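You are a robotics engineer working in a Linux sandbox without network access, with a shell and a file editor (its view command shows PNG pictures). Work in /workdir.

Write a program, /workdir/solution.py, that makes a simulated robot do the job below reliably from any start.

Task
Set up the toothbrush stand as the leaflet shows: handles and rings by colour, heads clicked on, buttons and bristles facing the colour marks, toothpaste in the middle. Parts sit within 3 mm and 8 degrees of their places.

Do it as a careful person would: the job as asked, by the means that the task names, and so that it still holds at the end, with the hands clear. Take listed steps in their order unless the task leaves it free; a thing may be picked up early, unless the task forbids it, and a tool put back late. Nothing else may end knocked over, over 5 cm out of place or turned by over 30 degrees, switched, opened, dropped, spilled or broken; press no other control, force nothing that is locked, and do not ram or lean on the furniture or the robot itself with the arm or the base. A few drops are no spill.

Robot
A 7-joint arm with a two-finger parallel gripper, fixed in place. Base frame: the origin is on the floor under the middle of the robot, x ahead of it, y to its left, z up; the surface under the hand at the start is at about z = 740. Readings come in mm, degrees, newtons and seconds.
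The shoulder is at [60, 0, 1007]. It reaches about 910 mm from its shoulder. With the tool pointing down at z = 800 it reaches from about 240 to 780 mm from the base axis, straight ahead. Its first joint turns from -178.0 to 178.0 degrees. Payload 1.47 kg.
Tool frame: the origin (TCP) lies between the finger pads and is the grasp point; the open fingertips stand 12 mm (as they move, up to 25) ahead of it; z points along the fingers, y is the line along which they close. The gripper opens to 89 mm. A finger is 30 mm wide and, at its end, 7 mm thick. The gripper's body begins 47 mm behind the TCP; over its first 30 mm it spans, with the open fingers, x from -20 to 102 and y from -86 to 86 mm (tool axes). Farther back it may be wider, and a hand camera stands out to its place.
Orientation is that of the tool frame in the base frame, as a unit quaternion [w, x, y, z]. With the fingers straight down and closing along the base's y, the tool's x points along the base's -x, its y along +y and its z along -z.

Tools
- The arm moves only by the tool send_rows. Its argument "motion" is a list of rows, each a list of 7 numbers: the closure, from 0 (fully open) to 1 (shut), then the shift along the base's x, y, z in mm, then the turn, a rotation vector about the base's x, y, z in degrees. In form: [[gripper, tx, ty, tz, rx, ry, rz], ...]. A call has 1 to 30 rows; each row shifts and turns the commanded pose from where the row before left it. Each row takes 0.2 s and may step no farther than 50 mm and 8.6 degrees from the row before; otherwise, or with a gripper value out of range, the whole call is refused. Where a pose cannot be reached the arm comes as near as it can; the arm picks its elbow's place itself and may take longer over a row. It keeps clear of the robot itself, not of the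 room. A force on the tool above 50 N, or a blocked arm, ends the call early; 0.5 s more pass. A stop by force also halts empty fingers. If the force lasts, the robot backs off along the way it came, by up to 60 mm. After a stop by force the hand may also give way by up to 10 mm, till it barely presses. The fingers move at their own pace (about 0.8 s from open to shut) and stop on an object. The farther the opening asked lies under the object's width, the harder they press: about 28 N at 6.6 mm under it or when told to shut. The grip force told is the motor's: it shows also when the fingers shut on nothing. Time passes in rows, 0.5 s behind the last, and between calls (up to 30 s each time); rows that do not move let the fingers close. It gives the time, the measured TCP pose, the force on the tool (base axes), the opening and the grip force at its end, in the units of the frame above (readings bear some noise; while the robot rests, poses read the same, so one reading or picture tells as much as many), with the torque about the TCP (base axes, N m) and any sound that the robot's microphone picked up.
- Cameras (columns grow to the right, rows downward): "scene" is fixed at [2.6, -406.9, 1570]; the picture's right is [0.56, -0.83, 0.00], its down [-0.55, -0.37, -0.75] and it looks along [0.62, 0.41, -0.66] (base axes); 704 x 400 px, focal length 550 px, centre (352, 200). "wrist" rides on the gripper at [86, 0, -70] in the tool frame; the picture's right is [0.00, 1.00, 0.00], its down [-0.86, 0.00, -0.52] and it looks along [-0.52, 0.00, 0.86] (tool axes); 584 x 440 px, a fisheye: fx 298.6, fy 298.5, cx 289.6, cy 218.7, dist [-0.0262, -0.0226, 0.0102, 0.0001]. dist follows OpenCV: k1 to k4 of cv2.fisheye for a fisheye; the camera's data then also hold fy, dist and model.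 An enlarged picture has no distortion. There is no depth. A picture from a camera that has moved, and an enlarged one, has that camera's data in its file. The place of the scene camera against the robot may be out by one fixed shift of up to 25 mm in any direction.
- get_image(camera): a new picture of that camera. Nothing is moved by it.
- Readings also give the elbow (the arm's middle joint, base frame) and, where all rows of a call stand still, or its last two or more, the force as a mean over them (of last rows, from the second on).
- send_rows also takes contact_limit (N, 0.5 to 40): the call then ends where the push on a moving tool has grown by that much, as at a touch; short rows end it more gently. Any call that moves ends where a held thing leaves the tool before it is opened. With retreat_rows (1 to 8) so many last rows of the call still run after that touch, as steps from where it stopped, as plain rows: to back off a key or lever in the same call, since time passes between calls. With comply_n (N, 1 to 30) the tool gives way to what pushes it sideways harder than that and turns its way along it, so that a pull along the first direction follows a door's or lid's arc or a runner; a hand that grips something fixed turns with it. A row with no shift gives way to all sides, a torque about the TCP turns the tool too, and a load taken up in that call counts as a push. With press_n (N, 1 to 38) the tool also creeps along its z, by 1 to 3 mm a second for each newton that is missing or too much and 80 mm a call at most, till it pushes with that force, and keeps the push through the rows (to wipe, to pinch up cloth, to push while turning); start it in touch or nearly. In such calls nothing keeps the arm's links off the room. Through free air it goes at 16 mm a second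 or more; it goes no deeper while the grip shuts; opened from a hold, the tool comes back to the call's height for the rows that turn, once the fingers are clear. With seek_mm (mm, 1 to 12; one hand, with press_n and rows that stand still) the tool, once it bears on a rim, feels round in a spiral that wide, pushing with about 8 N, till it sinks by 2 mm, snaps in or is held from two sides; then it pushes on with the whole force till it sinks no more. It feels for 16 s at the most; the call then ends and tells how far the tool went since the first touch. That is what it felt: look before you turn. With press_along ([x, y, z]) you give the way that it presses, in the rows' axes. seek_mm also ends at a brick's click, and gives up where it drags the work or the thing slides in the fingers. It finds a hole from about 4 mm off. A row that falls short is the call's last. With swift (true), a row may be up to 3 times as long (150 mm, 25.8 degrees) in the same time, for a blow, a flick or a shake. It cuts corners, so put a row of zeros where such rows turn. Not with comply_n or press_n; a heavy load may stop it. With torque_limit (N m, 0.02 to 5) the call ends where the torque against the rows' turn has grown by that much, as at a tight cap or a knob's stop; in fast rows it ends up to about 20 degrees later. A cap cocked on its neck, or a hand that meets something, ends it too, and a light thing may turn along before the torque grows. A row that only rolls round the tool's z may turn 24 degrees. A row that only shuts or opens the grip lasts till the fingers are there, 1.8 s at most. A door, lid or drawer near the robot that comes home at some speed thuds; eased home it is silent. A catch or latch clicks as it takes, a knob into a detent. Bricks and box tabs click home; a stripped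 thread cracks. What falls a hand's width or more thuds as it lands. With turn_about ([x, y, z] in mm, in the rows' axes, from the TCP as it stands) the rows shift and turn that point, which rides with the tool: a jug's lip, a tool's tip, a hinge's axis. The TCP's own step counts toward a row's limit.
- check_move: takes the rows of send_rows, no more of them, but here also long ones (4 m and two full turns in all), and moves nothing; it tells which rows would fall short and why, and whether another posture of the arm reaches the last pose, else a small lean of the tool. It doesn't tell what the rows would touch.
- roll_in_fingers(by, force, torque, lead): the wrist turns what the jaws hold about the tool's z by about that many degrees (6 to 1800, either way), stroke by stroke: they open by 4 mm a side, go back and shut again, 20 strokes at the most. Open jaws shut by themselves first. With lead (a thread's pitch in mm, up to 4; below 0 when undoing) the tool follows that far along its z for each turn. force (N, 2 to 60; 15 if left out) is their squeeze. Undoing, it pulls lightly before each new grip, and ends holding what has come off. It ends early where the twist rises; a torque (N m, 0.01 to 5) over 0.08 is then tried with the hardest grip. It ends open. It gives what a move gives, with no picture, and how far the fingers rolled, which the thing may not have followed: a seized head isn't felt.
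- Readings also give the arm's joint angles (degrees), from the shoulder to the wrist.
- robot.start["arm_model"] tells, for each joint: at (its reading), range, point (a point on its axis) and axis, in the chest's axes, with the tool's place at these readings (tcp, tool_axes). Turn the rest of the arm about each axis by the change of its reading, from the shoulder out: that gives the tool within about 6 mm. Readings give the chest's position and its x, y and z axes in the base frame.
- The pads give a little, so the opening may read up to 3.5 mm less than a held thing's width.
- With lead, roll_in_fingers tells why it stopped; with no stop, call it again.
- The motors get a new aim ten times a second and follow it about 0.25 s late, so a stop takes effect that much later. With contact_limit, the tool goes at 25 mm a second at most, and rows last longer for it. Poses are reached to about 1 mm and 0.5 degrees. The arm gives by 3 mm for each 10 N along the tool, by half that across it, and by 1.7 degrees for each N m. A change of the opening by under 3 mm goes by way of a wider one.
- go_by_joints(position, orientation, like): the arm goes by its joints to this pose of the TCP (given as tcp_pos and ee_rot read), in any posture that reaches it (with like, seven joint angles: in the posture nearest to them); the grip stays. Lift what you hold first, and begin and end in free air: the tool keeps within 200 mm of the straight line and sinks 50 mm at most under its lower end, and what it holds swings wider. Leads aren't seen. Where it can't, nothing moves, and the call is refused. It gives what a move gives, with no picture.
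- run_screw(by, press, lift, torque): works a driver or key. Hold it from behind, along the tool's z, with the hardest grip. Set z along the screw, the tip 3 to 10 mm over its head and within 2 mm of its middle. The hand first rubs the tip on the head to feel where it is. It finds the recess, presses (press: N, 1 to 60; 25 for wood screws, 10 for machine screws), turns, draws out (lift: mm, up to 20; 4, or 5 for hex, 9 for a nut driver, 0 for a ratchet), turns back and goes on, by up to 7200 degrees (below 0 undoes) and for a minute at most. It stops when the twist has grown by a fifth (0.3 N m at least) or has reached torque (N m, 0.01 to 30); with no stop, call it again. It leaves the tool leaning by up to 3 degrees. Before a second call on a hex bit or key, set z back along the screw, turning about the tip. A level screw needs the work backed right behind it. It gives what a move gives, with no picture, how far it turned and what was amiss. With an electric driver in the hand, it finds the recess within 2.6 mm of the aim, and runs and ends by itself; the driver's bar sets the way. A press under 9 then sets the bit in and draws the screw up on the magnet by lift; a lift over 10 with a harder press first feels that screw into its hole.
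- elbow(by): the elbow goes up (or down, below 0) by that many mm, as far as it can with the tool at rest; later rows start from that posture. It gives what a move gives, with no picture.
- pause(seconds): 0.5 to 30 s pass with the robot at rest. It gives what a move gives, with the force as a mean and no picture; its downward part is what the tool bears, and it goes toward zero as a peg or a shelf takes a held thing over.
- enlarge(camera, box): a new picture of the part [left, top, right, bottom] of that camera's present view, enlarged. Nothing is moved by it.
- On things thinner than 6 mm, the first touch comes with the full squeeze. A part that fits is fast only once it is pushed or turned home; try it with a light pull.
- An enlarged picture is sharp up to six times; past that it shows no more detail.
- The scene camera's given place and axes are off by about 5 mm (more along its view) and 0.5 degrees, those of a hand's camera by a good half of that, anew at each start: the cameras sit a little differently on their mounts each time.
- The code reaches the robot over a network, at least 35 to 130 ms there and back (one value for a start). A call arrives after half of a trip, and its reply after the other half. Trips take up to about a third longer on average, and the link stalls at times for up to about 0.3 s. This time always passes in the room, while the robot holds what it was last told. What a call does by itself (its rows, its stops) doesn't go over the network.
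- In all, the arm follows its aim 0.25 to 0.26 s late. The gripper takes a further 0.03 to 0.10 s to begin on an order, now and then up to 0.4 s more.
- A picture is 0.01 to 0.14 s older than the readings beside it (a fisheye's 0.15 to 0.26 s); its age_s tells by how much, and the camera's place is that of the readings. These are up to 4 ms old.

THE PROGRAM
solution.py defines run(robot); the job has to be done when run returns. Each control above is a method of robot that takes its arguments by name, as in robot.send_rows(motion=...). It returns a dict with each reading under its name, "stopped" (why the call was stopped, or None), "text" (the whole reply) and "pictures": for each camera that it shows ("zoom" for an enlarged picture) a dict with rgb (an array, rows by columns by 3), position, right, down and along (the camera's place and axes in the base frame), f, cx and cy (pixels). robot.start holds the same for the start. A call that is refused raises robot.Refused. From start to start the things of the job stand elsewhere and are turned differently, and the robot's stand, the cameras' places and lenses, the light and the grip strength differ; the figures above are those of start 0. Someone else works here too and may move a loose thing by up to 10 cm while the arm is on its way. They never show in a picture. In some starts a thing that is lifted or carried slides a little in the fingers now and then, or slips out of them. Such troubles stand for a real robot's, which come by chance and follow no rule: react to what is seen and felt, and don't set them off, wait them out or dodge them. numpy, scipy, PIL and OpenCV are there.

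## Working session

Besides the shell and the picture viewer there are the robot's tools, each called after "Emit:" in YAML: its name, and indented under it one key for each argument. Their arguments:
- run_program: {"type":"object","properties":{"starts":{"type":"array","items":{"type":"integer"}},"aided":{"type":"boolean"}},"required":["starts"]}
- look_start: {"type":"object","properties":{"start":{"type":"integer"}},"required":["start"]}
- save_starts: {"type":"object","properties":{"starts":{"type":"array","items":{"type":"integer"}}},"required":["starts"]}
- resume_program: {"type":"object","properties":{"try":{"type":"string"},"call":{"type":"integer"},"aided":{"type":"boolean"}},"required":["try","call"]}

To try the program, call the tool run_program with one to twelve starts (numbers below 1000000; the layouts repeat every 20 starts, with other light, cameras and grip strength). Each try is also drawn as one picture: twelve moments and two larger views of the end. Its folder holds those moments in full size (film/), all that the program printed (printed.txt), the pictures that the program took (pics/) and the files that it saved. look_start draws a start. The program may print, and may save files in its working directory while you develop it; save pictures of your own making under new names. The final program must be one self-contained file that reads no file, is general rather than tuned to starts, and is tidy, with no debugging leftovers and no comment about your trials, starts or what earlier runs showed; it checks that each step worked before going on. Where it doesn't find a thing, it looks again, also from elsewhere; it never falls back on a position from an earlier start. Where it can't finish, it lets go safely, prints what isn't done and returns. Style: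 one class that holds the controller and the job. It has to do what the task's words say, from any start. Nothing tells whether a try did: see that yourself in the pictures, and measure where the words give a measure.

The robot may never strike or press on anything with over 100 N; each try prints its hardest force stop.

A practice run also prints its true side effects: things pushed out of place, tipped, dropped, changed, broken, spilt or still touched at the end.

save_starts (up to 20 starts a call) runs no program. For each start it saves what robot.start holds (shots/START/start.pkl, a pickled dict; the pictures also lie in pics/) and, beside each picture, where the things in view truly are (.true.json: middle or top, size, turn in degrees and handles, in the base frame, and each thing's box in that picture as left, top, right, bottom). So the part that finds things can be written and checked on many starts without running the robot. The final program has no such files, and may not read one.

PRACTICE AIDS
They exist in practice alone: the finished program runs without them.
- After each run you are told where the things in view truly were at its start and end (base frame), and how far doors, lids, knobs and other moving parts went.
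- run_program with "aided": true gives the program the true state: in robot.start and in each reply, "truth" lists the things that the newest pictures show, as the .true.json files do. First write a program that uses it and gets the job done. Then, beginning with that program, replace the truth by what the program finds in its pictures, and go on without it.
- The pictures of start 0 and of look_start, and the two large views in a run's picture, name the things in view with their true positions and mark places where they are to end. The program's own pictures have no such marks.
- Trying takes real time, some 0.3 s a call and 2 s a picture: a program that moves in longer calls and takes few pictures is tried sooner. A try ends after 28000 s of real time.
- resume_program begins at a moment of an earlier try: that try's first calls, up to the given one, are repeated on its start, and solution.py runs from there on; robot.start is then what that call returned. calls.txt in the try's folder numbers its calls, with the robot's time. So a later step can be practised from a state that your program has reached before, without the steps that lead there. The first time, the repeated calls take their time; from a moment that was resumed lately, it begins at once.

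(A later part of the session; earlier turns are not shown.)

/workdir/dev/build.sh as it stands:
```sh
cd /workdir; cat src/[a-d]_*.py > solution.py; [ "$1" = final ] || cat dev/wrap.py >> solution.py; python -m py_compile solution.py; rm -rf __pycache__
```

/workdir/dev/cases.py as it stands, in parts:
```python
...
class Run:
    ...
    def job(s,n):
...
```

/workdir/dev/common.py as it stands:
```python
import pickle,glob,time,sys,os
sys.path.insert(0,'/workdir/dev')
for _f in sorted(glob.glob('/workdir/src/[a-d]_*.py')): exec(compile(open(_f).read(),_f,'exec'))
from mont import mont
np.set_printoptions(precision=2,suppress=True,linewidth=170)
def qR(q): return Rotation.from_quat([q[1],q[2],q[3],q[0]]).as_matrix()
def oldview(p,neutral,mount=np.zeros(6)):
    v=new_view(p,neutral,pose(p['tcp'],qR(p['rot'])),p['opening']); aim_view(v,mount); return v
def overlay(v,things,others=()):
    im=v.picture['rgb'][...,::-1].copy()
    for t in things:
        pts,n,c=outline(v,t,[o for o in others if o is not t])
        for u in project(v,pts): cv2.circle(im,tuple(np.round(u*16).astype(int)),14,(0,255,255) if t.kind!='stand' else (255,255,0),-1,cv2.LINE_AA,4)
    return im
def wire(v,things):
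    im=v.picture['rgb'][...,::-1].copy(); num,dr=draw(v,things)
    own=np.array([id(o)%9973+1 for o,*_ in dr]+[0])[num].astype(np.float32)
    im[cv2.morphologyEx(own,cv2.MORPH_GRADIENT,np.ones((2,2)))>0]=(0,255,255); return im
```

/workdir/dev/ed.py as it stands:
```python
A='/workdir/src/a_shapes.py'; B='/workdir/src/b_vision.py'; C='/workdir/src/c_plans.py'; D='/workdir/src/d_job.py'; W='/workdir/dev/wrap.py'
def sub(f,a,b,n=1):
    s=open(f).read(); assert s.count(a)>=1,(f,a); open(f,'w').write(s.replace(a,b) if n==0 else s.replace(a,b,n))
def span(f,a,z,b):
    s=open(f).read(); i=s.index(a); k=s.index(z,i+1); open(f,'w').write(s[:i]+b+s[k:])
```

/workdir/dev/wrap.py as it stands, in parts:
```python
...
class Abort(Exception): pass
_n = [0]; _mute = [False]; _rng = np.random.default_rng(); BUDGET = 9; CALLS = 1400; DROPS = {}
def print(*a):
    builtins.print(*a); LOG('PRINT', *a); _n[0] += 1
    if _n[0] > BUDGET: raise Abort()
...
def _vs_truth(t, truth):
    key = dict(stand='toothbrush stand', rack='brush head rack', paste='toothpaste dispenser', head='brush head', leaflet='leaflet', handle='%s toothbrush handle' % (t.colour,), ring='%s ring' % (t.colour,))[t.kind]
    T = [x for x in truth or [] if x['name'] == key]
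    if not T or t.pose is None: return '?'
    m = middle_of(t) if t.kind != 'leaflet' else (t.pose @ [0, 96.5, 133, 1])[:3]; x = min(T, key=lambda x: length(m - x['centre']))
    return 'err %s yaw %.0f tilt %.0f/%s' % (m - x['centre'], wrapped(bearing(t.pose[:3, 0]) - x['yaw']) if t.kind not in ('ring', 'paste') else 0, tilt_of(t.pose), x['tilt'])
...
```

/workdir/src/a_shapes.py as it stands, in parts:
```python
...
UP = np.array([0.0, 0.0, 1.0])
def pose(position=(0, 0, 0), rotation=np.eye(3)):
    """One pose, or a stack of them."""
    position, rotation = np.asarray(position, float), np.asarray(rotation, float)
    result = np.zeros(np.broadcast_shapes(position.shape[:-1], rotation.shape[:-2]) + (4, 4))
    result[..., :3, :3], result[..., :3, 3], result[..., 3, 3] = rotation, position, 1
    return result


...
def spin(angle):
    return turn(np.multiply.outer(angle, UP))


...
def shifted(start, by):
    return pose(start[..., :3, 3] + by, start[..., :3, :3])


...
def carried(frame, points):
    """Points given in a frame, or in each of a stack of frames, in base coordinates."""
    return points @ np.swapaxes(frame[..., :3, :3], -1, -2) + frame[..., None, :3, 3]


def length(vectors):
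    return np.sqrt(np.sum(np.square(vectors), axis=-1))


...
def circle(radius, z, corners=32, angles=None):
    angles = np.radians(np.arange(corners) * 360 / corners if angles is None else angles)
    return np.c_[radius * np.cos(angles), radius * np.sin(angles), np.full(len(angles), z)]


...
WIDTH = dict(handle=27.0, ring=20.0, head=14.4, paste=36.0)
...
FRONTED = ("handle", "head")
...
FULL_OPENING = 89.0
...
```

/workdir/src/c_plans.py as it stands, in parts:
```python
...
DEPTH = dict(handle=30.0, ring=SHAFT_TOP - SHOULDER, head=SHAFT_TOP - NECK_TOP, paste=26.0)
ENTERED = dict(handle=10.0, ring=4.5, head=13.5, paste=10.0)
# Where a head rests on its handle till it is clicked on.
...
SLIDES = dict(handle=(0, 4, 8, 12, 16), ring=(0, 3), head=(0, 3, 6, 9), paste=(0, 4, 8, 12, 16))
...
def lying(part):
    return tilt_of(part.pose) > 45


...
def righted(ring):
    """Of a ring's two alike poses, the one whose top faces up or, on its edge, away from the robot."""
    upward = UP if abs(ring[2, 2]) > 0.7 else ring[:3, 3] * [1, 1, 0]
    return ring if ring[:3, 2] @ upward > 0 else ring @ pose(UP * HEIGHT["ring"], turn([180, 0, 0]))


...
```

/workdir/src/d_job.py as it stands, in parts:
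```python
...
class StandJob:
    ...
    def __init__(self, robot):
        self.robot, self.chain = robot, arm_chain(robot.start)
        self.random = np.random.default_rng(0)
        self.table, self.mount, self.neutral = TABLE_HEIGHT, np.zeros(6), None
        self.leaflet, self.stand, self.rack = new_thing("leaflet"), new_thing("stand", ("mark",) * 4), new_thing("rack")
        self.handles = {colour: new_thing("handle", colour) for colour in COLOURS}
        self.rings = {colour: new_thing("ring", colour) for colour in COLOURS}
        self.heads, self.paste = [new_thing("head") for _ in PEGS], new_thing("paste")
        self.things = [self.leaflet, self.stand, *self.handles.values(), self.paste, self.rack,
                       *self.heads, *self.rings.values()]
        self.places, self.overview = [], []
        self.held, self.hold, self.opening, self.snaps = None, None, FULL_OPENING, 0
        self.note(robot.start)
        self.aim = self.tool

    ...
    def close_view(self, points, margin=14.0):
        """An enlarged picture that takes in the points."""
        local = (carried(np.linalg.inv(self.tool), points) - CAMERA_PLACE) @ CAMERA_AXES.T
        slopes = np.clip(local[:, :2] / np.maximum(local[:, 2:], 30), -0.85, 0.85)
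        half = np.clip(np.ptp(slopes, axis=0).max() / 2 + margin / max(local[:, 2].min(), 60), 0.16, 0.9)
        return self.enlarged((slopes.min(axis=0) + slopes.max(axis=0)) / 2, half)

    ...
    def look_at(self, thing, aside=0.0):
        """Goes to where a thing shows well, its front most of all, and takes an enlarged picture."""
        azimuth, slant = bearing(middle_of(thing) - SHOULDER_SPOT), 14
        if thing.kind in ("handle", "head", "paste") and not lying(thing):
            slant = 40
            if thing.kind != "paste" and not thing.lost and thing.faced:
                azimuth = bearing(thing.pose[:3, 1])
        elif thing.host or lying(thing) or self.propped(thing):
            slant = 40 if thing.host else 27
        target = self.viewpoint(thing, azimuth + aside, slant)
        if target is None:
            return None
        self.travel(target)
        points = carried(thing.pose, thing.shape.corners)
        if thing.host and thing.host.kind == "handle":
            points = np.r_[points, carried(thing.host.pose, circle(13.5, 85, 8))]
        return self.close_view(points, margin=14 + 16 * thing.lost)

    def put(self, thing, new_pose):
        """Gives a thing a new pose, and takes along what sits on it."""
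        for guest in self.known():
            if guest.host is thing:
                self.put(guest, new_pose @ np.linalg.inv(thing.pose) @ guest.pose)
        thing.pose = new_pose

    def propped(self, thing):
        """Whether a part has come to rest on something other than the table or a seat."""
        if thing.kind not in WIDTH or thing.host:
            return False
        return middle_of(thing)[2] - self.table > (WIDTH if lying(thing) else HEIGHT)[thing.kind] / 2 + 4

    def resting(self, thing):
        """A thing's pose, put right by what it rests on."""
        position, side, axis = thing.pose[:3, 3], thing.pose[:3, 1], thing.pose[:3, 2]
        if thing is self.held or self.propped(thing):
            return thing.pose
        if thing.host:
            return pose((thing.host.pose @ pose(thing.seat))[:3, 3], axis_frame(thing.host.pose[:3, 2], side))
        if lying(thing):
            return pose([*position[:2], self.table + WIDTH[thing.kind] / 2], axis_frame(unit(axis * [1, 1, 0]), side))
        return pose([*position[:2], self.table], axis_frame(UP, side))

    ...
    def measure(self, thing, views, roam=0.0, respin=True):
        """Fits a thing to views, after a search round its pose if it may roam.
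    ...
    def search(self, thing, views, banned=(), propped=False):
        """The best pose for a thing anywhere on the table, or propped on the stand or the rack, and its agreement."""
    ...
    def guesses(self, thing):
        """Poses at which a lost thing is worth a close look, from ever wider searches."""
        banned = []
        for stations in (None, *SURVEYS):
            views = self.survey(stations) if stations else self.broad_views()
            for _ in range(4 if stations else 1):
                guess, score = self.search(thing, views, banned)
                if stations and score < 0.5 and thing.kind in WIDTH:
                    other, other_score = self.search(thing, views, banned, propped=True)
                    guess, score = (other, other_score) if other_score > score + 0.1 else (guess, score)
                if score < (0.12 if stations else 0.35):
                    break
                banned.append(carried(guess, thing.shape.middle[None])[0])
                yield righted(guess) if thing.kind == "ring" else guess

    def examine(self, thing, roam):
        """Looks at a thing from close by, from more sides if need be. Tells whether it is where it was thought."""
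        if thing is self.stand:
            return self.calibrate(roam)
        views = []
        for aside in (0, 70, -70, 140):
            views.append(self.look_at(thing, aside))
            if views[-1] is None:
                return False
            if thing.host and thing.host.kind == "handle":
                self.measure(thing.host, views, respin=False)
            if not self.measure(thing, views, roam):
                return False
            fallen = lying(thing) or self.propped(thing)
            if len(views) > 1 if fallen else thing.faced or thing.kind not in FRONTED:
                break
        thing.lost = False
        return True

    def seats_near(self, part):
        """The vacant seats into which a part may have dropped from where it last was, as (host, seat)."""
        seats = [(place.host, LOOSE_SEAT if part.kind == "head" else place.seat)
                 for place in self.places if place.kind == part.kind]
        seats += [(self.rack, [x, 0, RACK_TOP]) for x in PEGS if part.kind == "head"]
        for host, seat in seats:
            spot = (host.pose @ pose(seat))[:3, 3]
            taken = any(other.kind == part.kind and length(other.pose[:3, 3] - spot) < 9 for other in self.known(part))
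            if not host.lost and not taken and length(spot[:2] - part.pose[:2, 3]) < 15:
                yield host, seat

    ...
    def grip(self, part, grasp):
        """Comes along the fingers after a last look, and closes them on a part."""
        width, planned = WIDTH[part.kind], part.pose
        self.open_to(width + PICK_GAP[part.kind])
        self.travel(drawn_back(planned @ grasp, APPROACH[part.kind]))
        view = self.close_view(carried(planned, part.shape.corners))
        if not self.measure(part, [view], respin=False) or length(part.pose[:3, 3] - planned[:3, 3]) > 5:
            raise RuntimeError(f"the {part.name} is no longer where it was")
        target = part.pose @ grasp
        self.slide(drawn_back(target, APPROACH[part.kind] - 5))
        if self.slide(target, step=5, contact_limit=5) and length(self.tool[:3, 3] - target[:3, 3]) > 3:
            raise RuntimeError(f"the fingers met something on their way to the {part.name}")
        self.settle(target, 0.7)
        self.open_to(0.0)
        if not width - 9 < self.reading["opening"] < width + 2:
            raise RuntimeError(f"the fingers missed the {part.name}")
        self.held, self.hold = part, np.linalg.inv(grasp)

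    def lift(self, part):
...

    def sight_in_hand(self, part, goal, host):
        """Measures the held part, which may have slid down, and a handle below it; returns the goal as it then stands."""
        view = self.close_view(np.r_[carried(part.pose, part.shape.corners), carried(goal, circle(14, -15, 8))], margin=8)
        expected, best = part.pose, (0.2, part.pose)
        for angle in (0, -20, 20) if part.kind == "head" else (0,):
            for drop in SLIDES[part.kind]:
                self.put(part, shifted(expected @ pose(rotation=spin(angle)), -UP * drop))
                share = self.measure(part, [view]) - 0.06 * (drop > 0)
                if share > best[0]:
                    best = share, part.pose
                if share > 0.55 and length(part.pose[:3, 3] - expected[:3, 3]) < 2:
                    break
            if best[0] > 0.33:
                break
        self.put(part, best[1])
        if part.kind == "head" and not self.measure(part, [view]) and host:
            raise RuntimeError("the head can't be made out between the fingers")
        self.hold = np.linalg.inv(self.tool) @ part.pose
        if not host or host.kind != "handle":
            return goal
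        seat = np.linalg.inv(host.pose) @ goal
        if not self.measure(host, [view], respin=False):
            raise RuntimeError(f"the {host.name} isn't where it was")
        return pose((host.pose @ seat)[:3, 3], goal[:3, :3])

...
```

```bash
cd /workdir; for r in 016_start12 016_start15 015_start8; do echo == $r; grep -v '^   \.' runs/$r/log.txt | grep -v '^G ' | grep -A7 'slipped' | sed 's/moved.*err/err/' | cut -c1-125; done | head -120
```

```text
== 016_start12
PRINT Setback: the teal handle slipped out of the fingers.
M41 purple handle  P30 f1185 ok q 0.86 0.71 err [-1.6  0.8 -0.3] yaw -1 tilt 0/0
M43 purple handle  P31 f1241 ok q 0.87 0.80 err [-1.6  0.8 -0.4] yaw -1 tilt 0/0
M45 purple handle  P32 f1241 ok q 0.85 0.82 err [-1.5  1.  -0.5] yaw 0 tilt 0/0
PLAN purple handle to stand lean 18 cost 0.4 [594.4   3.2 762. ]
M47 purple handle  P34 f1428 ok q 0.93 0.59 err [-1.2  1.1 -0.3] yaw 0 tilt 0/0
DROP at row 6 of 17
PRINT Setback: the purple handle slipped out of the fingers.
M49 orange handle  P35 f1174 ok q 0.86 0.61 err [-1.6  0.3 -0.3] yaw -0 tilt 0/0
PLAN orange handle to stand lean 18 cost 0.8 [532.7   3.9 762. ]
M51 orange handle  P37 f1427 ok q 0.95 0.57 err [-1.2  0.1 -0.3] yaw -0 tilt 0/0
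H53 orange handle ['0.66'] was err [-0.1 -0.   0.8] yaw 1 tilt 0/0 now err [ 0.   0.1 -0. ] yaw 2 tilt 1/0
H55 orange handle ['0.65'] was err [-0.2  0.7 -1.1] yaw 1 tilt 0/0 now err [-0.3  0.5 -1. ] yaw 1 tilt 0/0
M57 orange handle on stand P40 f956 ok q 0.88 0.68 err [-0.8  1.3 -0.3] yaw 0 tilt 0/0
FIT orange handle [0.5 0.  0.4 1.2]
--
PRINT Setback: the red ring slipped out of the fingers.
M106 teal ring  P84 f1823 ok q 0.69 0.74 err [-0.6 -0.   0.5] yaw 0 tilt 0/0
PLAN teal ring to teal handle lean 15 cost 0.9 [726.1   2.3 902. ]
M108 teal ring  P86 f1823 ok q 0.61 0.59 err [-1.3 -0.4  0.5] yaw 0 tilt 0/0
H110 teal ring ['0.43', '0.43'] was err [-1.3 -0.7 -0.5] yaw 0 tilt 1/0 now err [-1.2 -0.3 -1. ] yaw 0 tilt 1/0 host q0.89 er
H114 teal ring ['0.42', '0.45'] was err [-1.1 -0.2 -0.8] yaw 0 tilt 1/0 now err [-1.7  0.  -0.8] yaw 0 tilt 0/0 host q0.91 er
M118 teal handle on stand P89 f1823 ok q 0.92 0.58 err [-0.4  1.4 -0.3] yaw -0 tilt 0/0
M119 teal ring on handle P89 f1823 ok q 0.77 0.67 err [-1.4  0.6  1.1] yaw 0 tilt 0/0
--
PRINT Setback: the purple ring slipped out of the fingers.
M125 orange ring  P93 f1823 ok q 0.88 0.77 err [0.  0.2 0.5] yaw 0 tilt 0/0
PLAN orange ring to orange handle lean 15 cost 1.2 [533.6   5.  902. ]
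M127 orange ring  P95 f1823 ok q 0.94 0.76 err [-0.  -0.   0.5] yaw 0 tilt 0/0
H129 orange ring ['0.55', '0.54'] was err [0.4 0.2 0.3] yaw 0 tilt 0/1 now err [ 0.1 -0.1 -0.2] yaw 0 tilt 0/1 host q0.91 err
DROP at row 0 of 4
PRINT Setback: the orange ring slipped out of the fingers.
M133 red handle on stand P97 f1177 ok q 0.90 0.64 err [-0.5  0.8 -0.3] yaw -1 tilt 0/0
M135 red handle on stand P98 f1534 ok q 0.91 0.58 err [-0.6  1.  -0.3] yaw -1 tilt 0/0
M136 red ring on handle P98 f1534 FAIL q 0.00 -0.44 err [  4.4 176.3 162.5] yaw 0 tilt 0/180
S137 red ring  0.80 [ 783.2 -173.5  740. ] err [-0.8  0.5  0.5] yaw 0 tilt 0/180
M139 red ring  P101 f1823 ok q 0.89 0.77 err [-0.8  0.2  0.5] yaw 0 tilt 0/180
PLAN red ring to red handle lean 15 cost 0.8 [788.2   2.3 902. ]
M141 red ring  P103 f1823 ok q 0.88 0.72 err [-0.5  0.3  0.5] yaw 0 tilt 0/180
--
PRINT Setback: the purple ring slipped out of the fingers.
M160 orange handle on stand P125 f955 ok q 0.84 0.60 err [-0.9  1.2 -0.3] yaw 0 tilt 0/0
M162 orange handle on stand P126 f1702 ok q 0.71 -0.16 err [-0.9  1.  -0.3] yaw 0 tilt 0/0
M163 orange ring on handle P126 f1702 ok q 0.69 0.76 err [-0.9 -0.2  0.8] yaw 0 tilt 0/0
FIT orange ring [0.5 0.2 0.  0. ]
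M165 purple handle on stand P127 f959 ok q 0.89 0.71 err [-0.3  0.4 -0.3] yaw 0 tilt 0/0
S166 purple ring  -1.00 False ?
S167 purple ring  0.89 [ 606.3 -148.6  740. ] err [-0.7 -0.6  0.5] yaw 0 tilt 0/180
== 016_start15
PRINT Setback: the purple ring slipped out of the fingers.
M111 teal ring  P64 f1823 ok q 0.96 0.70 err [0.7 1.3 0.5] yaw 0 tilt 0/0
PLAN teal ring to teal handle lean 15 cost 1.4 [663.2   7.4 902. ]
M113 teal ring  P66 f1826 ok q 0.61 0.61 err [ 0.3 -0.4  0.5] yaw 0 tilt 0/0
H115 teal ring ['0.33', '0.33'] was err [-0.7 -0.6 -0.9] yaw 0 tilt 0/0 now err [-0.4 -0.9 -1.2] yaw 0 tilt 0/0 host q0.92 er
H119 teal ring ['0.32', '0.31'] was err [-0.5 -0.7 -1.1] yaw 0 tilt 0/0 now err [-0.6 -0.8 -1.2] yaw 0 tilt 0/0 host q0.91 er
M123 teal handle on stand P69 f1821 ok q 0.88 0.58 err [ 0.4  0.  -0.3] yaw -0 tilt 0/0
M124 teal ring on handle P69 f1821 ok q 0.80 0.69 err [-0.5 -0.2  1.2] yaw 0 tilt 0/0
--
PRINT Setback: the red ring slipped out of the fingers.
M133 purple handle on stand P74 f965 ok q 0.85 0.65 err [ 0.5 -1.2 -0.3] yaw 1 tilt 0/0
M135 purple handle on stand P75 f1541 ok q 0.79 0.52 err [ 0.5 -0.4 -0.3] yaw 1 tilt 0/0
M136 purple ring on handle P75 f1541 ok q 0.88 0.72 err [-0.4 -0.1  0.8] yaw 0 tilt 0/0
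FIT purple ring [0.4 0.2 0.  0. ]
M138 red handle on stand P76 f955 ok q 0.84 0.63 err [ 0.3 -0.5 -0.3] yaw 0 tilt 0/0
M140 red handle on stand P77 f1532 ok q 0.80 0.41 err [ 0.1 -0.2 -0.3] yaw 0 tilt 0/0
M141 red ring on handle P77 f1532 ok q 0.89 0.76 err [0.4 0.1 0.8] yaw 0 tilt 0/0
== 015_start8
PRINT Setback: the paste slipped out of the fingers.
S219 paste  0.53 [ 709.9 -113.8  739.6] err [ 0.9 -0.8 -0.4] yaw 0 tilt 0/0
M221 paste  P108 f911 ok q 0.75 0.69 err [ 0.1 -0.2 -0.5] yaw 0 tilt 0/0
FIT middle paste [170.4  22.    0.    0. ]
PLAN paste to stand lean 30 cost 1.0 [693.   56.4 761.6]
M223 paste  P110 f1439 ok q 0.34 0.61 err [-0.2 -0.3 -0.4] yaw 0 tilt 0/0
H225 paste ['0.76'] was err [ 0.  -0.4 -0. ] yaw 0 tilt 0/0 now err [ 0.2 -0.1 -0.4] yaw 0 tilt 0/0
H227 paste ['0.76'] was err [ 0.1  0.3 -0.7] yaw 0 tilt 0/0 now err [ 0.5  0.4 -0.9] yaw 0 tilt 0/0
```

```bash
cd /workdir; cat > /tmp/e.py <<'EOF'
exec(open('/workdir/dev/ed.py').read())
span(D,'''    def sight_in_hand(self''','''        if not host or host.kind != "handle":''','''    def measure_held(self, part, view):
        """Fits the held part, which may have slid down or spun since it was gripped.

        Seen from above, a handle or the toothpaste shows too little of itself to improve on a sound grip.
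        """
        gripped = self.tool @ self.grasped
        best = 0.2, gripped
        for angle in (0, -20, 20) if part.kind == "head" else (0,):
            for drop in SLIDES[part.kind]:
                self.put(part, shifted(gripped @ pose(rotation=spin(angle)), -UP * drop))
                share = self.measure(part, [view]) - 0.06 * (drop > 0)
                if share > best[0]:
                    best = share, part.pose
                if share > 0.55 and length(part.pose[:3, 3] - gripped[:3, 3]) < 2:
                    break
            if best[0] > 0.33:
                break
        share, found = best
        slid = share > 0.48 and abs(found[2, 3] - gripped[2, 3]) > 4
        self.put(part, found if part.kind in ("ring", "head") or share > 0.7 or slid else gripped)
        seen = part.kind != "head" or self.measure(part, [view])
        self.hold = np.linalg.inv(self.tool) @ part.pose
        return seen

    def sight_in_hand(self, part, goal, host):
        """Measures the held part and a handle below it; returns the goal as it then stands."""
        view = self.close_view(np.r_[carried(part.pose, part.shape.corners), carried(goal, circle(14, -15, 8))], margin=8)
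        if not self.measure_held(part, view) and host:
            raise RuntimeError(f"the {part.name} can't be made out between the fingers")
''')
sub(D,'''        self.held, self.hold = part, np.linalg.inv(grasp)
''','''        self.held, self.hold, self.grasped = part, np.linalg.inv(grasp), np.linalg.inv(grasp)
''')
sub(D,'''        self.held, self.hold, self.opening, self.snaps = None, None, FULL_OPENING, 0
''','''        self.held, self.hold, self.grasped = None, None, None
        self.opening, self.snaps = FULL_OPENING, 0
''')
sub(C,'ENTERED = dict(handle=10.0, ring=4.5, head=13.5, paste=10.0)','ENTERED = dict(handle=18.0, ring=4.5, head=13.5, paste=18.0)')
span(D,'''            if not self.measure(thing, views, roam):
                return False
            fallen =''','''    def seats_near''','''            share = self.measure(thing, views, roam)
            if self.fallen(thing) and share < 0.65:
                share = self.reconsider(thing, views, share)
            if not share:
                return False
            if len(views) > 1 and share > 0.6 if self.fallen(thing) else thing.faced or thing.kind not in FRONTED:
                break
        thing.lost = self.fallen(thing) and share < 0.45
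        return not thing.lost

    def reconsider(self, thing, views, share):
        """A fallen part that fits the views badly may be propped up otherwise. Returns the better share."""
        before, faced, (guess, _) = thing.pose, thing.faced, self.search(thing, views, propped=True)
        if guess is not None:
            self.put(thing, righted(guess) if thing.kind == "ring" else guess)
            other = self.measure(thing, views, roam=1) and self.measure(thing, views)
            if other > max(share, 0.3):
                return other
        self.put(thing, before)
        thing.faced = faced
        return share

''')
sub(D,'''    def resting(self, thing):''','''    def fallen(self, thing):
        return lying(thing) or self.propped(thing)

    def resting(self, thing):''')
sub(D,'elif thing.host or lying(thing) or self.propped(thing):','elif thing.host or self.fallen(thing):')
sub(D,'if stations and score < 0.5 and thing.kind in WIDTH:','if stations and score < 0.6 and thing.kind in WIDTH:')
EOF
python /tmp/e.py; sh dev/build.sh; sed -n '/def guesses/,/def seats_near/p' src/d_job.py
```

```text
    def guesses(self, thing):
        """Poses at which a lost thing is worth a close look, from ever wider searches."""
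        banned = []
        for stations in (None, *SURVEYS):
            views = self.survey(stations) if stations else self.broad_views()
            for _ in range(4 if stations else 1):
                guess, score = self.search(thing, views, banned)
                if stations and score < 0.6 and thing.kind in WIDTH:
                    other, other_score = self.search(thing, views, banned, propped=True)
                    guess, score = (other, other_score) if other_score > score + 0.1 else (guess, score)
                if score < (0.12 if stations else 0.35):
                    break
                banned.append(carried(guess, thing.shape.middle[None])[0])
                yield righted(guess) if thing.kind == "ring" else guess

    def examine(self, thing, roam):
        """Looks at a thing from close by, from more sides if need be. Tells whether it is where it was thought."""
        if thing is self.stand:
            return self.calibrate(roam)
        views = []
        for aside in (0, 70, -70, 140):
            views.append(self.look_at(thing, aside))
            if views[-1] is None:
                return False
            if thing.host and thing.host.kind == "handle":
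                self.measure(thing.host, views, respin=False)
            share = self.measure(thing, views, roam)
            if self.fallen(thing) and share < 0.65:
                share = self.reconsider(thing, views, share)
            if not share:
                return False
            if len(views) > 1 and share > 0.6 if self.fallen(thing) else thing.faced or thing.kind not in FRONTED:
                break
        thing.lost = self.fallen(thing) and share < 0.45
        return not thing.lost

    def reconsider(self, thing, views, share):
        """A fallen part that fits the views badly may be propped up otherwise. Returns the better share."""
        before, faced, (guess, _) = thing.pose, thing.faced, self.search(thing, views, propped=True)
        if guess is not None:
            self.put(thing, righted(guess) if thing.kind == "ring" else guess)
            other = self.measure(thing, views, roam=1) and self.measure(thing, views)
            if other > max(share, 0.3):
                return other
        self.put(thing, before)
        thing.faced = faced
        return share

    def seats_near(self, part):
```

```bash
cd /workdir; python - <<'EOF'
exec(open('/workdir/dev/ed.py').read())
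sub(D,'        return lying(thing) or self.propped(thing)\n','        return not thing.host and (lying(thing) or self.propped(thing))\n')
sub(W,'DROPS = {}','DROPS = dict(handle=0.12, ring=0.06, head=0.3, paste=0.5)')
EOF
sh dev/build.sh; export OMP_NUM_THREADS=1 OPENBLAS_NUM_THREADS=1; timeout 300 python dev/mock.py 19 | cut -c1-200; python - <<'EOF'
exec(open('/workdir/dev/cases.py').read())
R=Run('018_start36')
for n in (219,56,147):
    j,t,V,c=R.job(n); j.hold=j.grasped=np.linalg.inv(j.tool)@t.pose; print(j.measure_held(t,V[0]),_vs_truth(t,V[0].picture['truth']))
j,t,V,c=R.job(312); print(j.reconsider(t,V,0.37),_vs_truth(t,V[0].picture['truth']))
EOF
```

```text
The stand is set up.
19 102s miss ['leaflet'] calls 272 rows 1693 elb 19 drift [14 15 15] gap [12 13] h18:0.2 h18:0.2 h18:0.6 h18:0.5 r15:1.4 r15:1.6 r15:0.9 r15:1.1 H30:2.0 H20:1.9 H20:4.7(48) H20:0.6 p30:2.5
True err [0.33 0.03 0.33] yaw 0 tilt 0/0
True err [ 1.65 -1.67  0.46] yaw -0 tilt 0/0
0.42913684218841225 err [ 0.91  0.36 -0.61] yaw 1 tilt 1/0
0.7415986894556557 err [-0.99  2.46 -1.27] yaw 0 tilt 68/67
```

Emit:
run_program:
  starts: [37,38,39,53,54,51]
  aided: true

```text
start 37: the program ran to its end; ended at 1184 s after 629 calls; force stops 0; side effects: none; picture: runs/019_start37/film.png
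truly, at the start (base frame, mm): toothbrush stand middle [648.0, 47.0, 766.0], turned -164.0 degrees; toothpaste dispenser middle [860.0, -17.0, 811.0], turned -135.0 degrees; red toothbrush handle middle [599.0, 372.0, 824.0], turned -67.0 degrees; red ring middle [675.0, -336.0, 744.0], turned 107.0 degrees; teal toothbrush handle middle [564.0, 251.0, 824.0], turned -132.0 degrees; teal ring middle [537.0, -95.0, 744.0], turned 7.0 degrees; purple toothbrush handle middle [833.0, 288.0, 824.0], turned -126.0 degrees; purple ring middle [567.0, -323.0, 744.0], turned 164.0 degrees; orange toothbrush handle middle [756.0, 271.0, 824.0], turned -112.0 degrees; orange ring middle [497.0, -143.0, 744.0], turned -82.0 degrees; brush head middle [649.0, -139.0, 786.0], turned -78.0 degrees; brush head middle [659.0, -184.0, 786.0], turned -78.0 degrees; brush head middle [669.0, -229.0, 786.0], turned -78.0 degrees; brush head middle [678.0, -274.0, 786.0], turned -78.0 degrees; brush head rack middle [665.0, -206.0, 751.0], turned -78.0 degrees
truly, at the end (base frame, mm): toothbrush stand middle [648.0, 47.0, 766.0], turned -164.0 degrees; toothpaste dispenser middle [648.0, 48.0, 833.0], turned 82.0 degrees; red toothbrush handle middle [771.0, 84.0, 846.0], turned -164.0 degrees; red ring middle [771.0, 84.0, 906.0], turned 107.0 degrees; teal toothbrush handle middle [712.0, 67.0, 846.0], turned -163.0 degrees; teal ring middle [712.0, 66.0, 906.0], turned 3.0 degrees; purple toothbrush handle middle [585.0, 29.0, 846.0], turned -162.0 degrees; purple ring middle [586.0, 29.0, 906.0], turned 162.0 degrees; orange toothbrush handle middle [526.0, 11.0, 846.0], turned -162.0 degrees; orange ring middle [526.0, 12.0, 906.0], turned -76.0 degrees; brush head middle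 [525.0, 13.0, 947.0], turned -162.0 degrees; brush head middle [584.0, 31.0, 947.0], turned -164.0 degrees; brush head middle [711.0, 68.0, 947.0], turned -165.0 degrees; brush head middle [770.0, 85.0, 947.0], turned -164.0 degrees
Setback: the head slipped out of the fingers.
Setback: the paste slipped out of the fingers.
The stand is set up.

start 38: the program ran to its end; ended at 801 s after 465 calls; force stops 0; side effects: ut handle orange is still touched; picture: runs/019_start38/film.png
truly, at the start (base frame, mm): toothbrush stand middle [755.0, -52.0, 766.0], turned 85.0 degrees; toothpaste dispenser middle [765.0, -291.0, 811.0], turned 38.0 degrees; red toothbrush handle middle [587.0, 245.0, 824.0], turned -90.0 degrees; red ring middle [459.0, -222.0, 744.0], turned -146.0 degrees; teal toothbrush handle middle [571.0, 80.0, 824.0], turned -97.0 degrees; teal ring middle [486.0, -160.0, 744.0], turned 164.0 degrees; purple toothbrush handle middle [736.0, 255.0, 824.0], turned -90.0 degrees; purple ring middle [486.0, -304.0, 744.0], turned 177.0 degrees; orange toothbrush handle middle [681.0, 233.0, 824.0], turned -44.0 degrees; orange ring middle [511.0, 37.0, 744.0], turned 169.0 degrees; brush head middle [603.0, -189.0, 786.0], turned -79.0 degrees; brush head middle [612.0, -234.0, 786.0], turned -79.0 degrees; brush head middle [620.0, -279.0, 786.0], turned -79.0 degrees; brush head middle [629.0, -325.0, 786.0], turned -79.0 degrees; brush head rack middle [618.0, -257.0, 751.0], turned -79.0 degrees
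truly, at the end (base frame, mm): toothbrush stand middle [755.0, -52.0, 766.0], turned 85.0 degrees; toothpaste dispenser middle [765.0, -291.0, 811.0], turned 38.0 degrees; red toothbrush handle middle [630.0, 219.0, 752.0], turned -98.0 degrees; red ring middle [459.0, -222.0, 744.0], turned -146.0 degrees; teal toothbrush handle middle [750.0, -117.0, 846.0], turned 87.0 degrees; teal ring middle [486.0, -160.0, 744.0], turned 164.0 degrees; purple toothbrush handle middle [462.0, -145.0, 752.0], turned 162.0 degrees; purple ring middle [486.0, -304.0, 744.0], turned 177.0 degrees; orange toothbrush handle middle [764.0, 76.0, 856.0], turned 79.0 degrees; orange ring middle [511.0, 37.0, 744.0], turned 169.0 degrees; brush head middle [603.0, -189.0, 786.0], turned -79.0 degrees; brush head middle [612.0, -234.0, 786.0], turned -79.0 degrees; brush head middle [620.0, -279.0, 786.0], turned -79.0 degrees; brush head middle [629.0, -325.0, 786.0], turned -79.0 degrees; brush head rack middle [618.0, -257.0, 751.0], turned -79.0 degrees; leaflet middle [967.0, -264.0, 873.0], turned -96.0 degrees
Setback: the orange handle won't go in.
Setback: the red handle meets something on its way.
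Setback: the red handle meets something on its way.
Setback: the red handle meets something on its way.
Setback: the red handle meets something on its way.
Setback: the purple handle won't go in.
Setback: the arm fell short of its aim.
Setback: the arm fell short of its aim.
Setback: the arm fell short of its aim.
Setback: the orange handle won't go in.
ABORTED

start 39: the program ran to its end; ended at 1185 s after 723 calls; force stops 0; side effects: none; picture: runs/019_start39/film.png
truly, at the start (base frame, mm): toothbrush stand middle [722.0, 3.0, 766.0], turned -89.0 degrees; toothpaste dispenser middle [624.0, 24.0, 811.0], turned -131.0 degrees; red toothbrush handle middle [618.0, 223.0, 824.0], turned -78.0 degrees; red ring middle [404.0, -222.0, 744.0], turned 92.0 degrees; teal toothbrush handle middle [552.0, 122.0, 824.0], turned -116.0 degrees; teal ring middle [528.0, -217.0, 744.0], turned -12.0 degrees; purple toothbrush handle middle [624.0, 303.0, 824.0], turned -128.0 degrees; purple ring middle [636.0, -156.0, 744.0], turned -22.0 degrees; orange toothbrush handle middle [624.0, 159.0, 824.0], turned -73.0 degrees; orange ring middle [489.0, 16.0, 744.0], turned -172.0 degrees; brush head middle [699.0, -202.0, 786.0], turned -87.0 degrees; brush head middle [701.0, -248.0, 786.0], turned -87.0 degrees; brush head middle [703.0, -294.0, 786.0], turned -87.0 degrees; brush head middle [705.0, -340.0, 786.0], turned -87.0 degrees
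truly, at the end (base frame, mm): toothbrush stand middle [722.0, 3.0, 766.0], turned -89.0 degrees; toothpaste dispenser middle [624.0, 24.0, 811.0], turned -131.0 degrees; red toothbrush handle middle [720.0, 131.0, 846.0], turned -91.0 degrees; red ring middle [721.0, 131.0, 906.0], turned 94.0 degrees; teal toothbrush handle middle [722.0, 69.0, 846.0], turned -91.0 degrees; teal ring middle [721.0, 69.0, 906.0], turned -13.0 degrees; purple toothbrush handle middle [723.0, -62.0, 846.0], turned -88.0 degrees; purple ring middle [723.0, -62.0, 906.0], turned -14.0 degrees; orange toothbrush handle middle [723.0, -124.0, 846.0], turned -90.0 degrees; orange ring middle [723.0, -125.0, 906.0], turned -167.0 degrees; brush head middle [719.0, 131.0, 947.0], turned -91.0 degrees; brush head middle [721.0, -62.0, 947.0], turned -90.0 degrees; brush head middle [720.0, 69.0, 947.0], turned -92.0 degrees; brush head middle [810.0, -184.0, 748.0], turned 172.0 degrees; brush head rack middle [705.0, -276.0, 751.0], turned -87.0 degrees; leaflet middle [963.0, -297.0, 873.0], turned -102.0 degrees
Setback: the orange ring is no longer where it was.
Setback: the head slipped out of the fingers.
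Setback: the head slipped out of the fingers.
Setback: the head slipped out of the fingers.
Setback: the head can't be gripped where it is.
Setback: the head can't be gripped where it is.
Setback: the head can't be gripped where it is.
Setback: the head can't be gripped where it is.
Setback: the head can't be gripped where it is.
Setback: the head can't be gripped where it is.
ABORTED

start 53: the program ran to its end; ended at 1623 s after 945 calls; force stops 0; side effects: none; picture: runs/019_start53/film.png
truly, at the start (base frame, mm): toothbrush stand middle [693.0, -2.0, 766.0], turned 76.0 degrees; toothpaste dispenser middle [758.0, -281.0, 811.0], turned -65.0 degrees; red toothbrush handle middle [731.0, 261.0, 824.0], turned -48.0 degrees; red ring middle [514.0, -236.0, 744.0], turned 84.0 degrees; teal toothbrush handle middle [471.0, 188.0, 824.0], turned -103.0 degrees; teal ring middle [564.0, -57.0, 744.0], turned 80.0 degrees; purple toothbrush handle middle [652.0, 287.0, 824.0], turned -135.0 degrees; purple ring middle [537.0, -134.0, 744.0], turned 88.0 degrees; orange toothbrush handle middle [571.0, 191.0, 824.0], turned -98.0 degrees; orange ring middle [459.0, 19.0, 744.0], turned -119.0 degrees; brush head middle [605.0, -247.0, 786.0], turned -73.0 degrees; brush head middle [618.0, -291.0, 786.0], turned -73.0 degrees; brush head middle [632.0, -335.0, 786.0], turned -73.0 degrees; brush head middle [645.0, -379.0, 786.0], turned -73.0 degrees; brush head rack middle [627.0, -312.0, 751.0], turned -73.0 degrees
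truly, at the end (base frame, mm): toothbrush stand middle [693.0, -2.0, 766.0], turned 76.0 degrees; toothpaste dispenser middle [692.0, -3.0, 833.0], turned -83.0 degrees; red toothbrush handle middle [663.0, -126.0, 846.0], turned 77.0 degrees; red ring middle [663.0, -126.0, 906.0], turned 84.0 degrees; teal toothbrush handle middle [678.0, -67.0, 846.0], turned 77.0 degrees; teal ring middle [678.0, -66.0, 906.0], turned 72.0 degrees; purple toothbrush handle middle [709.0, 62.0, 846.0], turned 76.0 degrees; purple ring middle [709.0, 63.0, 906.0], turned 91.0 degrees; orange toothbrush handle middle [724.0, 122.0, 846.0], turned 76.0 degrees; orange ring middle [724.0, 123.0, 906.0], turned -161.0 degrees; brush head middle [725.0, 122.0, 947.0], turned 76.0 degrees; brush head middle [710.0, 62.0, 947.0], turned 76.0 degrees; brush head middle [680.0, -67.0, 947.0], turned 76.0 degrees; brush head middle [664.0, -126.0, 947.0], turned 76.0 degrees; brush head rack middle [626.0, -312.0, 751.0], turned -73.0 degrees
Setback: the teal handle slipped out of the fingers.
Setback: the head slipped out of the fingers.
Setback: the head slipped out of the fingers.
Setback: the paste slipped out of the fingers.
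The stand is set up.

start 54: the program ran to its end; ended at 1627 s after 946 calls; force stops 0; side effects: none; picture: runs/019_start54/film.png
truly, at the start (base frame, mm): toothbrush stand middle [716.0, 85.0, 766.0], turned 173.0 degrees; toothpaste dispenser middle [444.0, -203.0, 811.0], turned -27.0 degrees; red toothbrush handle middle [620.0, 428.0, 824.0], turned -39.0 degrees; red ring middle [511.0, -276.0, 744.0], turned 156.0 degrees; teal toothbrush handle middle [488.0, 226.0, 824.0], turned -71.0 degrees; teal ring middle [599.0, -35.0, 744.0], turned -68.0 degrees; purple toothbrush handle middle [619.0, 340.0, 824.0], turned -139.0 degrees; purple ring middle [615.0, -195.0, 744.0], turned 13.0 degrees; orange toothbrush handle middle [670.0, 283.0, 824.0], turned -88.0 degrees; orange ring middle [651.0, -80.0, 744.0], turned -86.0 degrees; brush head middle [722.0, -198.0, 786.0], turned -83.0 degrees; brush head middle [727.0, -244.0, 786.0], turned -83.0 degrees; brush head middle [733.0, -290.0, 786.0], turned -83.0 degrees; brush head middle [739.0, -335.0, 786.0], turned -83.0 degrees
truly, at the end (base frame, mm): toothbrush stand middle [716.0, 85.0, 766.0], turned 173.0 degrees; toothpaste dispenser middle [444.0, -203.0, 811.0], turned -27.0 degrees; red toothbrush handle middle [843.0, 71.0, 846.0], turned 173.0 degrees; red ring middle [843.0, 72.0, 906.0], turned 129.0 degrees; teal toothbrush handle middle [782.0, 78.0, 846.0], turned 172.0 degrees; teal ring middle [782.0, 78.0, 906.0], turned -73.0 degrees; purple toothbrush handle middle [650.0, 94.0, 846.0], turned 175.0 degrees; purple ring middle [650.0, 94.0, 906.0], turned 126.0 degrees; orange toothbrush handle middle [589.0, 100.0, 846.0], turned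 174.0 degrees; orange ring middle [590.0, 100.0, 906.0], turned -92.0 degrees; brush head middle [464.0, 258.0, 747.0], turned 10.0 degrees; brush head middle [782.0, 80.0, 947.0], turned 173.0 degrees; brush head middle [589.0, 102.0, 947.0], turned 178.0 degrees; brush head middle [534.0, -81.0, 776.0], turned 170.0 degrees
Setback: the fingers missed the red ring.
Setback: the purple ring slipped out of the fingers.
Setback: the red ring slipped out of the fingers.
Setback: the head slipped out of the fingers.
Setback: the head slipped out of the fingers.
Setback: the head still doesn't sit right.
Setback: the head slipped out of the fingers.
Setback: the arm fell short of its aim.
Setback: the head still doesn't sit right.
Setback: the head slipped out of the fingers.
ABORTED

start 51: the program ran to its end; ended at 2094 s after 1213 calls; force stops 0; side effects: none; picture: runs/019_start51/film.png
truly, at the start (base frame, mm): toothbrush stand middle [752.0, 35.0, 766.0], turned 87.0 degrees; toothpaste dispenser middle [620.0, -134.0, 811.0], turned -50.0 degrees; red toothbrush handle middle [524.0, 340.0, 824.0], turned -95.0 degrees; red ring middle [484.0, -313.0, 744.0], turned 97.0 degrees; teal toothbrush handle middle [633.0, 147.0, 824.0], turned -90.0 degrees; teal ring middle [520.0, -26.0, 744.0], turned 91.0 degrees; purple toothbrush handle middle [598.0, 336.0, 824.0], turned -103.0 degrees; purple ring middle [446.0, -194.0, 744.0], turned 77.0 degrees; orange toothbrush handle middle [607.0, 98.0, 824.0], turned -87.0 degrees; orange ring middle [501.0, -216.0, 744.0], turned 154.0 degrees; brush head middle [699.0, -250.0, 786.0], turned -111.0 degrees; brush head middle [682.0, -293.0, 786.0], turned -111.0 degrees; brush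 head middle [666.0, -336.0, 786.0], turned -111.0 degrees; brush head middle [650.0, -379.0, 786.0], turned -111.0 degrees
truly, at the end (base frame, mm): toothbrush stand middle [752.0, 35.0, 766.0], turned 87.0 degrees; toothpaste dispenser middle [751.0, 35.0, 833.0], turned -85.0 degrees; red toothbrush handle middle [747.0, -93.0, 846.0], turned 87.0 degrees; red ring middle [747.0, -93.0, 906.0], turned 97.0 degrees; teal toothbrush handle middle [749.0, -31.0, 846.0], turned 87.0 degrees; teal ring middle [749.0, -31.0, 906.0], turned 67.0 degrees; purple toothbrush handle middle [755.0, 102.0, 846.0], turned 86.0 degrees; purple ring middle [755.0, 101.0, 906.0], turned 171.0 degrees; orange toothbrush handle middle [758.0, 163.0, 846.0], turned 85.0 degrees; orange ring middle [758.0, 163.0, 906.0], turned 137.0 degrees; brush head middle [760.0, 163.0, 947.0], turned 88.0 degrees; brush head middle [751.0, -31.0, 947.0], turned 87.0 degrees; brush head middle [748.0, -93.0, 947.0], turned 87.0 degrees; brush head middle [756.0, 102.0, 947.0], turned 88.0 degrees
Setback: the orange handle slipped out of the fingers.
Setback: the purple ring slipped out of the fingers.
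Setback: the head slipped out of the fingers.
Setback: the head slipped out of the fingers.
Setback: the head slipped out of the fingers.
Setback: the fingers met something on their way to the head.
Setback: the head meets something on its way.
Setback: the head meets something on its way.
Setback: the head slipped out of the fingers.
The stand is set up.
ABORTED
```

```bash
cd /workdir; grep -v '^   \.' runs/019_start38/log.txt | grep -v '^G ' | sed 's/moved.*err/err/' | cut -c1-170 | sed -n '10,62p'
```

```text
S9 teal ring  0.75 [ 482.8 -160.6  740. ] err [-3.2 -0.6  0.5] yaw 0 tilt 0/0
S10 purple ring  0.84 [ 482.9 -303.6  740. ] err [-3.1  0.4  0.5] yaw 0 tilt 0/0
S11 orange ring  0.74 [508.5  35.7 740. ] err [-2.5 -1.3  0.5] yaw 0 tilt 0/0
M18 stand  P18 f718 ok q 0.41 0.49 err [-4.1  0.8 -0.1] yaw 0 tilt 0/0
CAL [-3.68, -2.09, -3.79, 0.04, -0.2, -0.01] table 740.00 ('red', 'teal', 'purple', 'orange') (np.float64(0.9191017905537497), 0) [754.8 -51.2 740. ] 85.5 err [-0.2  0.8 
M20 rack  P19 f752 ok q 0.87 0.63 err [-0.2  0.7 -6. ] yaw 0 tilt 0/0
M22 orange handle  P20 f1179 ok q 0.87 0.59 err [-0.  -0.7 -0.3] yaw 0 tilt 0/0
PLAN orange handle to stand lean 30 cost 2.7 [764.8  75.8 762. ]
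M24 orange handle  P22 f1658 ok q 0.99 0.67 err [-0.1 -0.2 -0.3] yaw 0 tilt 0/0
H26 orange handle ['0.54', '0.52', '0.48', '0.42', '0.36'] was err [ 0.1 -1.7  0.5] yaw -3 tilt 0/4 now err [ 0.1 -1.7  0.5] yaw -3 tilt 0/4
H32 orange handle ['0.56', '0.55', '0.50', '0.45', '0.36'] was err [ 0.5 -1.6 -0.1] yaw -3 tilt 0/4 now err [ 0.5 -1.6 -0.1] yaw -3 tilt 0/4
H38 orange handle ['0.56', '0.56', '0.49', '0.45', '0.38'] was err [ 0.5 -1.2  0.6] yaw -3 tilt 0/4 now err [ 0.5 -1.2  0.6] yaw -3 tilt 0/4
H44 orange handle ['0.57', '0.55', '0.50', '0.45', '0.38'] was err [ 0.1 -1.2 -0.1] yaw -3 tilt 0/4 now err [ 0.1 -1.2 -0.1] yaw -3 tilt 0/4
H50 orange handle ['0.56', '0.55', '0.50', '0.45', '0.37'] was err [ 0.3 -1.6  0.6] yaw -2 tilt 0/4 now err [ 0.3 -1.6  0.6] yaw -2 tilt 0/4
H56 orange handle ['0.57', '0.55', '0.49', '0.45', '0.37'] was err [ 0.6 -1.4  0. ] yaw -2 tilt 0/4 now err [ 0.6 -1.4  0. ] yaw -2 tilt 0/4
H62 orange handle ['0.56', '0.55', '0.49', '0.44', '0.38'] was err [-0.2 -1.6  0. ] yaw -2 tilt 0/4 now err [-0.2 -1.6  0. ] yaw -2 tilt 0/4
H68 orange handle ['0.57', '0.54', '0.50', '0.45', '0.37'] was err [ 0.5 -1.7  0.2] yaw -3 tilt 0/3 now err [ 0.5 -1.7  0.2] yaw -3 tilt 0/3
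H74 orange handle ['0.58', '0.55', '0.50', '0.45', '0.38'] was err [ 0.2 -1.5  0.3] yaw -3 tilt 0/3 now err [ 0.2 -1.5  0.3] yaw -3 tilt 0/3
H80 orange handle ['0.53', '0.51', '0.46', '0.43', '0.37'] was err [ 0.3 -1.2 -0.3] yaw -3 tilt 0/3 now err [ 0.3 -1.2 -0.3] yaw -3 tilt 0/3
H86 orange handle ['0.56', '0.54', '0.50', '0.44', '0.37'] was err [ 0.4 -1.8 -0.3] yaw -2 tilt 0/4 now err [ 0.4 -1.8 -0.3] yaw -2 tilt 0/4
H92 orange handle ['0.58', '0.54', '0.49', '0.44', '0.37'] was err [ 0.3 -1.9  0.2] yaw -2 tilt 0/4 now err [ 0.3 -1.9  0.2] yaw -2 tilt 0/4
H98 orange handle ['0.54', '0.53', '0.49', '0.44', '0.38'] was err [ 0.  -1.3  0.8] yaw -2 tilt 0/4 now err [ 0.  -1.3  0.8] yaw -2 tilt 0/4
H104 orange handle ['0.57', '0.56', '0.53', '0.46', '0.38'] was err [ 0.3 -2.   0. ] yaw -3 tilt 0/3 now err [ 0.3 -2.   0. ] yaw -3 tilt 0/3
PRINT Setback: the orange handle won't go in.
H110 orange handle ['0.66', '0.66', '0.64', '0.60', '0.53'] was err [ 0.8 -1.9 -0.2] yaw -3 tilt 0/4 now err [ 0.8 -1.9 -0.2] yaw -3 tilt 0/4
M116 red handle  P38 f1184 ok q 0.86 0.69 err [-0.4 -0.3 -0.3] yaw -1 tilt 0/0
PLAN red handle to stand lean 18 cost 1.3 [ 744.8 -178.2  762. ]
M118 red handle  P40 f1427 ok q 0.91 0.58 err [ 0.   0.3 -0.3] yaw -1 tilt 0/0
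H120 red handle ['0.00', '0.00', '0.00', '0.00', '0.00'] was err [  7.  -12.4  42.2] yaw -13 tilt 0/19 now err [  7.  -12.4  42.2] yaw -13 tilt 0/19
H126 red handle ['0.00', '0.00', '0.00', '0.00', '0.00'] was err [  7.  -12.6  42.4] yaw -13 tilt 0/20 now err [  7.  -12.6  42.4] yaw -13 tilt 0/20
H132 red handle ['0.00', '0.00', '0.00', '0.00', '0.00'] was err [  7.4 -13.1  42.7] yaw -13 tilt 0/20 now err [  7.4 -13.1  42.7] yaw -13 tilt 0/20
H138 red handle ['0.00', '0.00', '0.00', '0.00', '0.00'] was err [  5.8 -10.9  44.1] yaw -13 tilt 0/18 now err [  5.8 -10.9  44.1] yaw -13 tilt 0/18
PRINT Setback: the red handle meets something on its way.
H144 red handle ['0.00', '0.00', '0.00', '0.00', '0.00'] was err [ 18.8 -31.5  31.1] yaw -10 tilt 1/40 now err [ 18.8 -31.5  31.1] yaw -10 tilt 1/40
H150 red handle ['0.00', '0.00', '0.00', '0.00', '0.00'] was err [ 18.4 -31.4  31.4] yaw -11 tilt 0/40 now err [ 18.4 -31.4  31.4] yaw -11 tilt 0/40
H156 red handle ['0.00', '0.00', '0.00', '0.00', '0.00'] was err [ 18.8 -30.5  31.6] yaw -10 tilt 0/39 now err [ 18.8 -30.5  31.6] yaw -10 tilt 0/39
H162 red handle ['0.00', '0.00', '0.00', '0.00', '0.00'] was err [ 19.2 -30.8  32.2] yaw -10 tilt 0/39 now err [ 19.2 -30.8  32.2] yaw -10 tilt 0/39
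PRINT Setback: the red handle meets something on its way.
H168 red handle ['0.00', '0.00', '0.00', '0.00', '0.00'] was err [ 19.7 -32.   30.8] yaw -9 tilt 0/41 now err [ 19.7 -32.   30.8] yaw -9 tilt 0/41
H174 red handle ['0.00', '0.00', '0.00', '0.00', '0.00'] was err [ 19.5 -31.7  30.8] yaw -10 tilt 0/41 now err [ 19.5 -31.7  30.8] yaw -10 tilt 0/41
H180 red handle ['0.00', '0.00', '0.00', '0.00', '0.00'] was err [ 19.7 -31.8  32. ] yaw -10 tilt 0/40 now err [ 19.7 -31.8  32. ] yaw -10 tilt 0/40
H186 red handle ['0.00', '0.00', '0.00', '0.00', '0.00'] was err [ 19.9 -31.8  31.3] yaw -10 tilt 0/40 now err [ 19.9 -31.8  31.3] yaw -10 tilt 0/40
PRINT Setback: the red handle meets something on its way.
H192 red handle ['0.00', '0.00', '0.00', '0.00', '0.00'] was err [ 19.5 -32.6  30.8] yaw -9 tilt 0/41 now err [ 19.5 -32.6  30.8] yaw -9 tilt 0/41
H198 red handle ['0.00', '0.00', '0.00', '0.00', '0.00'] was err [ 19.1 -32.2  31.8] yaw -10 tilt 0/41 now err [ 19.1 -32.2  31.8] yaw -10 tilt 0/41
H204 red handle ['0.00', '0.00', '0.00', '0.00', '0.00'] was err [ 19.9 -31.4  31.5] yaw -10 tilt 0/41 now err [ 19.9 -31.4  31.5] yaw -10 tilt 0/41
H210 red handle ['0.00', '0.00', '0.00', '0.00', '0.00'] was err [ 19.5 -31.5  31.2] yaw -10 tilt 0/41 now err [ 19.5 -31.5  31.2] yaw -10 tilt 0/41
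PRINT Setback: the red handle meets something on its way.
M216 purple handle  P57 f1545 ok q 0.87 0.62 err [-0.7  0.9 -0.3] yaw 0 tilt 0/0
PLAN purple handle to table lean 18 cost 6.7 [473.5 150.5 740. ]
M218 purple handle  P59 f1430 ok q 0.94 0.48 err [-0.   0.6 -0.3] yaw 0 tilt 0/0
H220 purple handle ['0.65'] was err [0.2 1.  0.1] yaw 0 tilt 0/0 now err [0.2 1.  0.1] yaw 0 tilt 0/0
M222 purple handle  P61 f1166 ok q 0.86 0.70 err [ 0.4  1.3 -0.3] yaw -1 tilt 0/0
```

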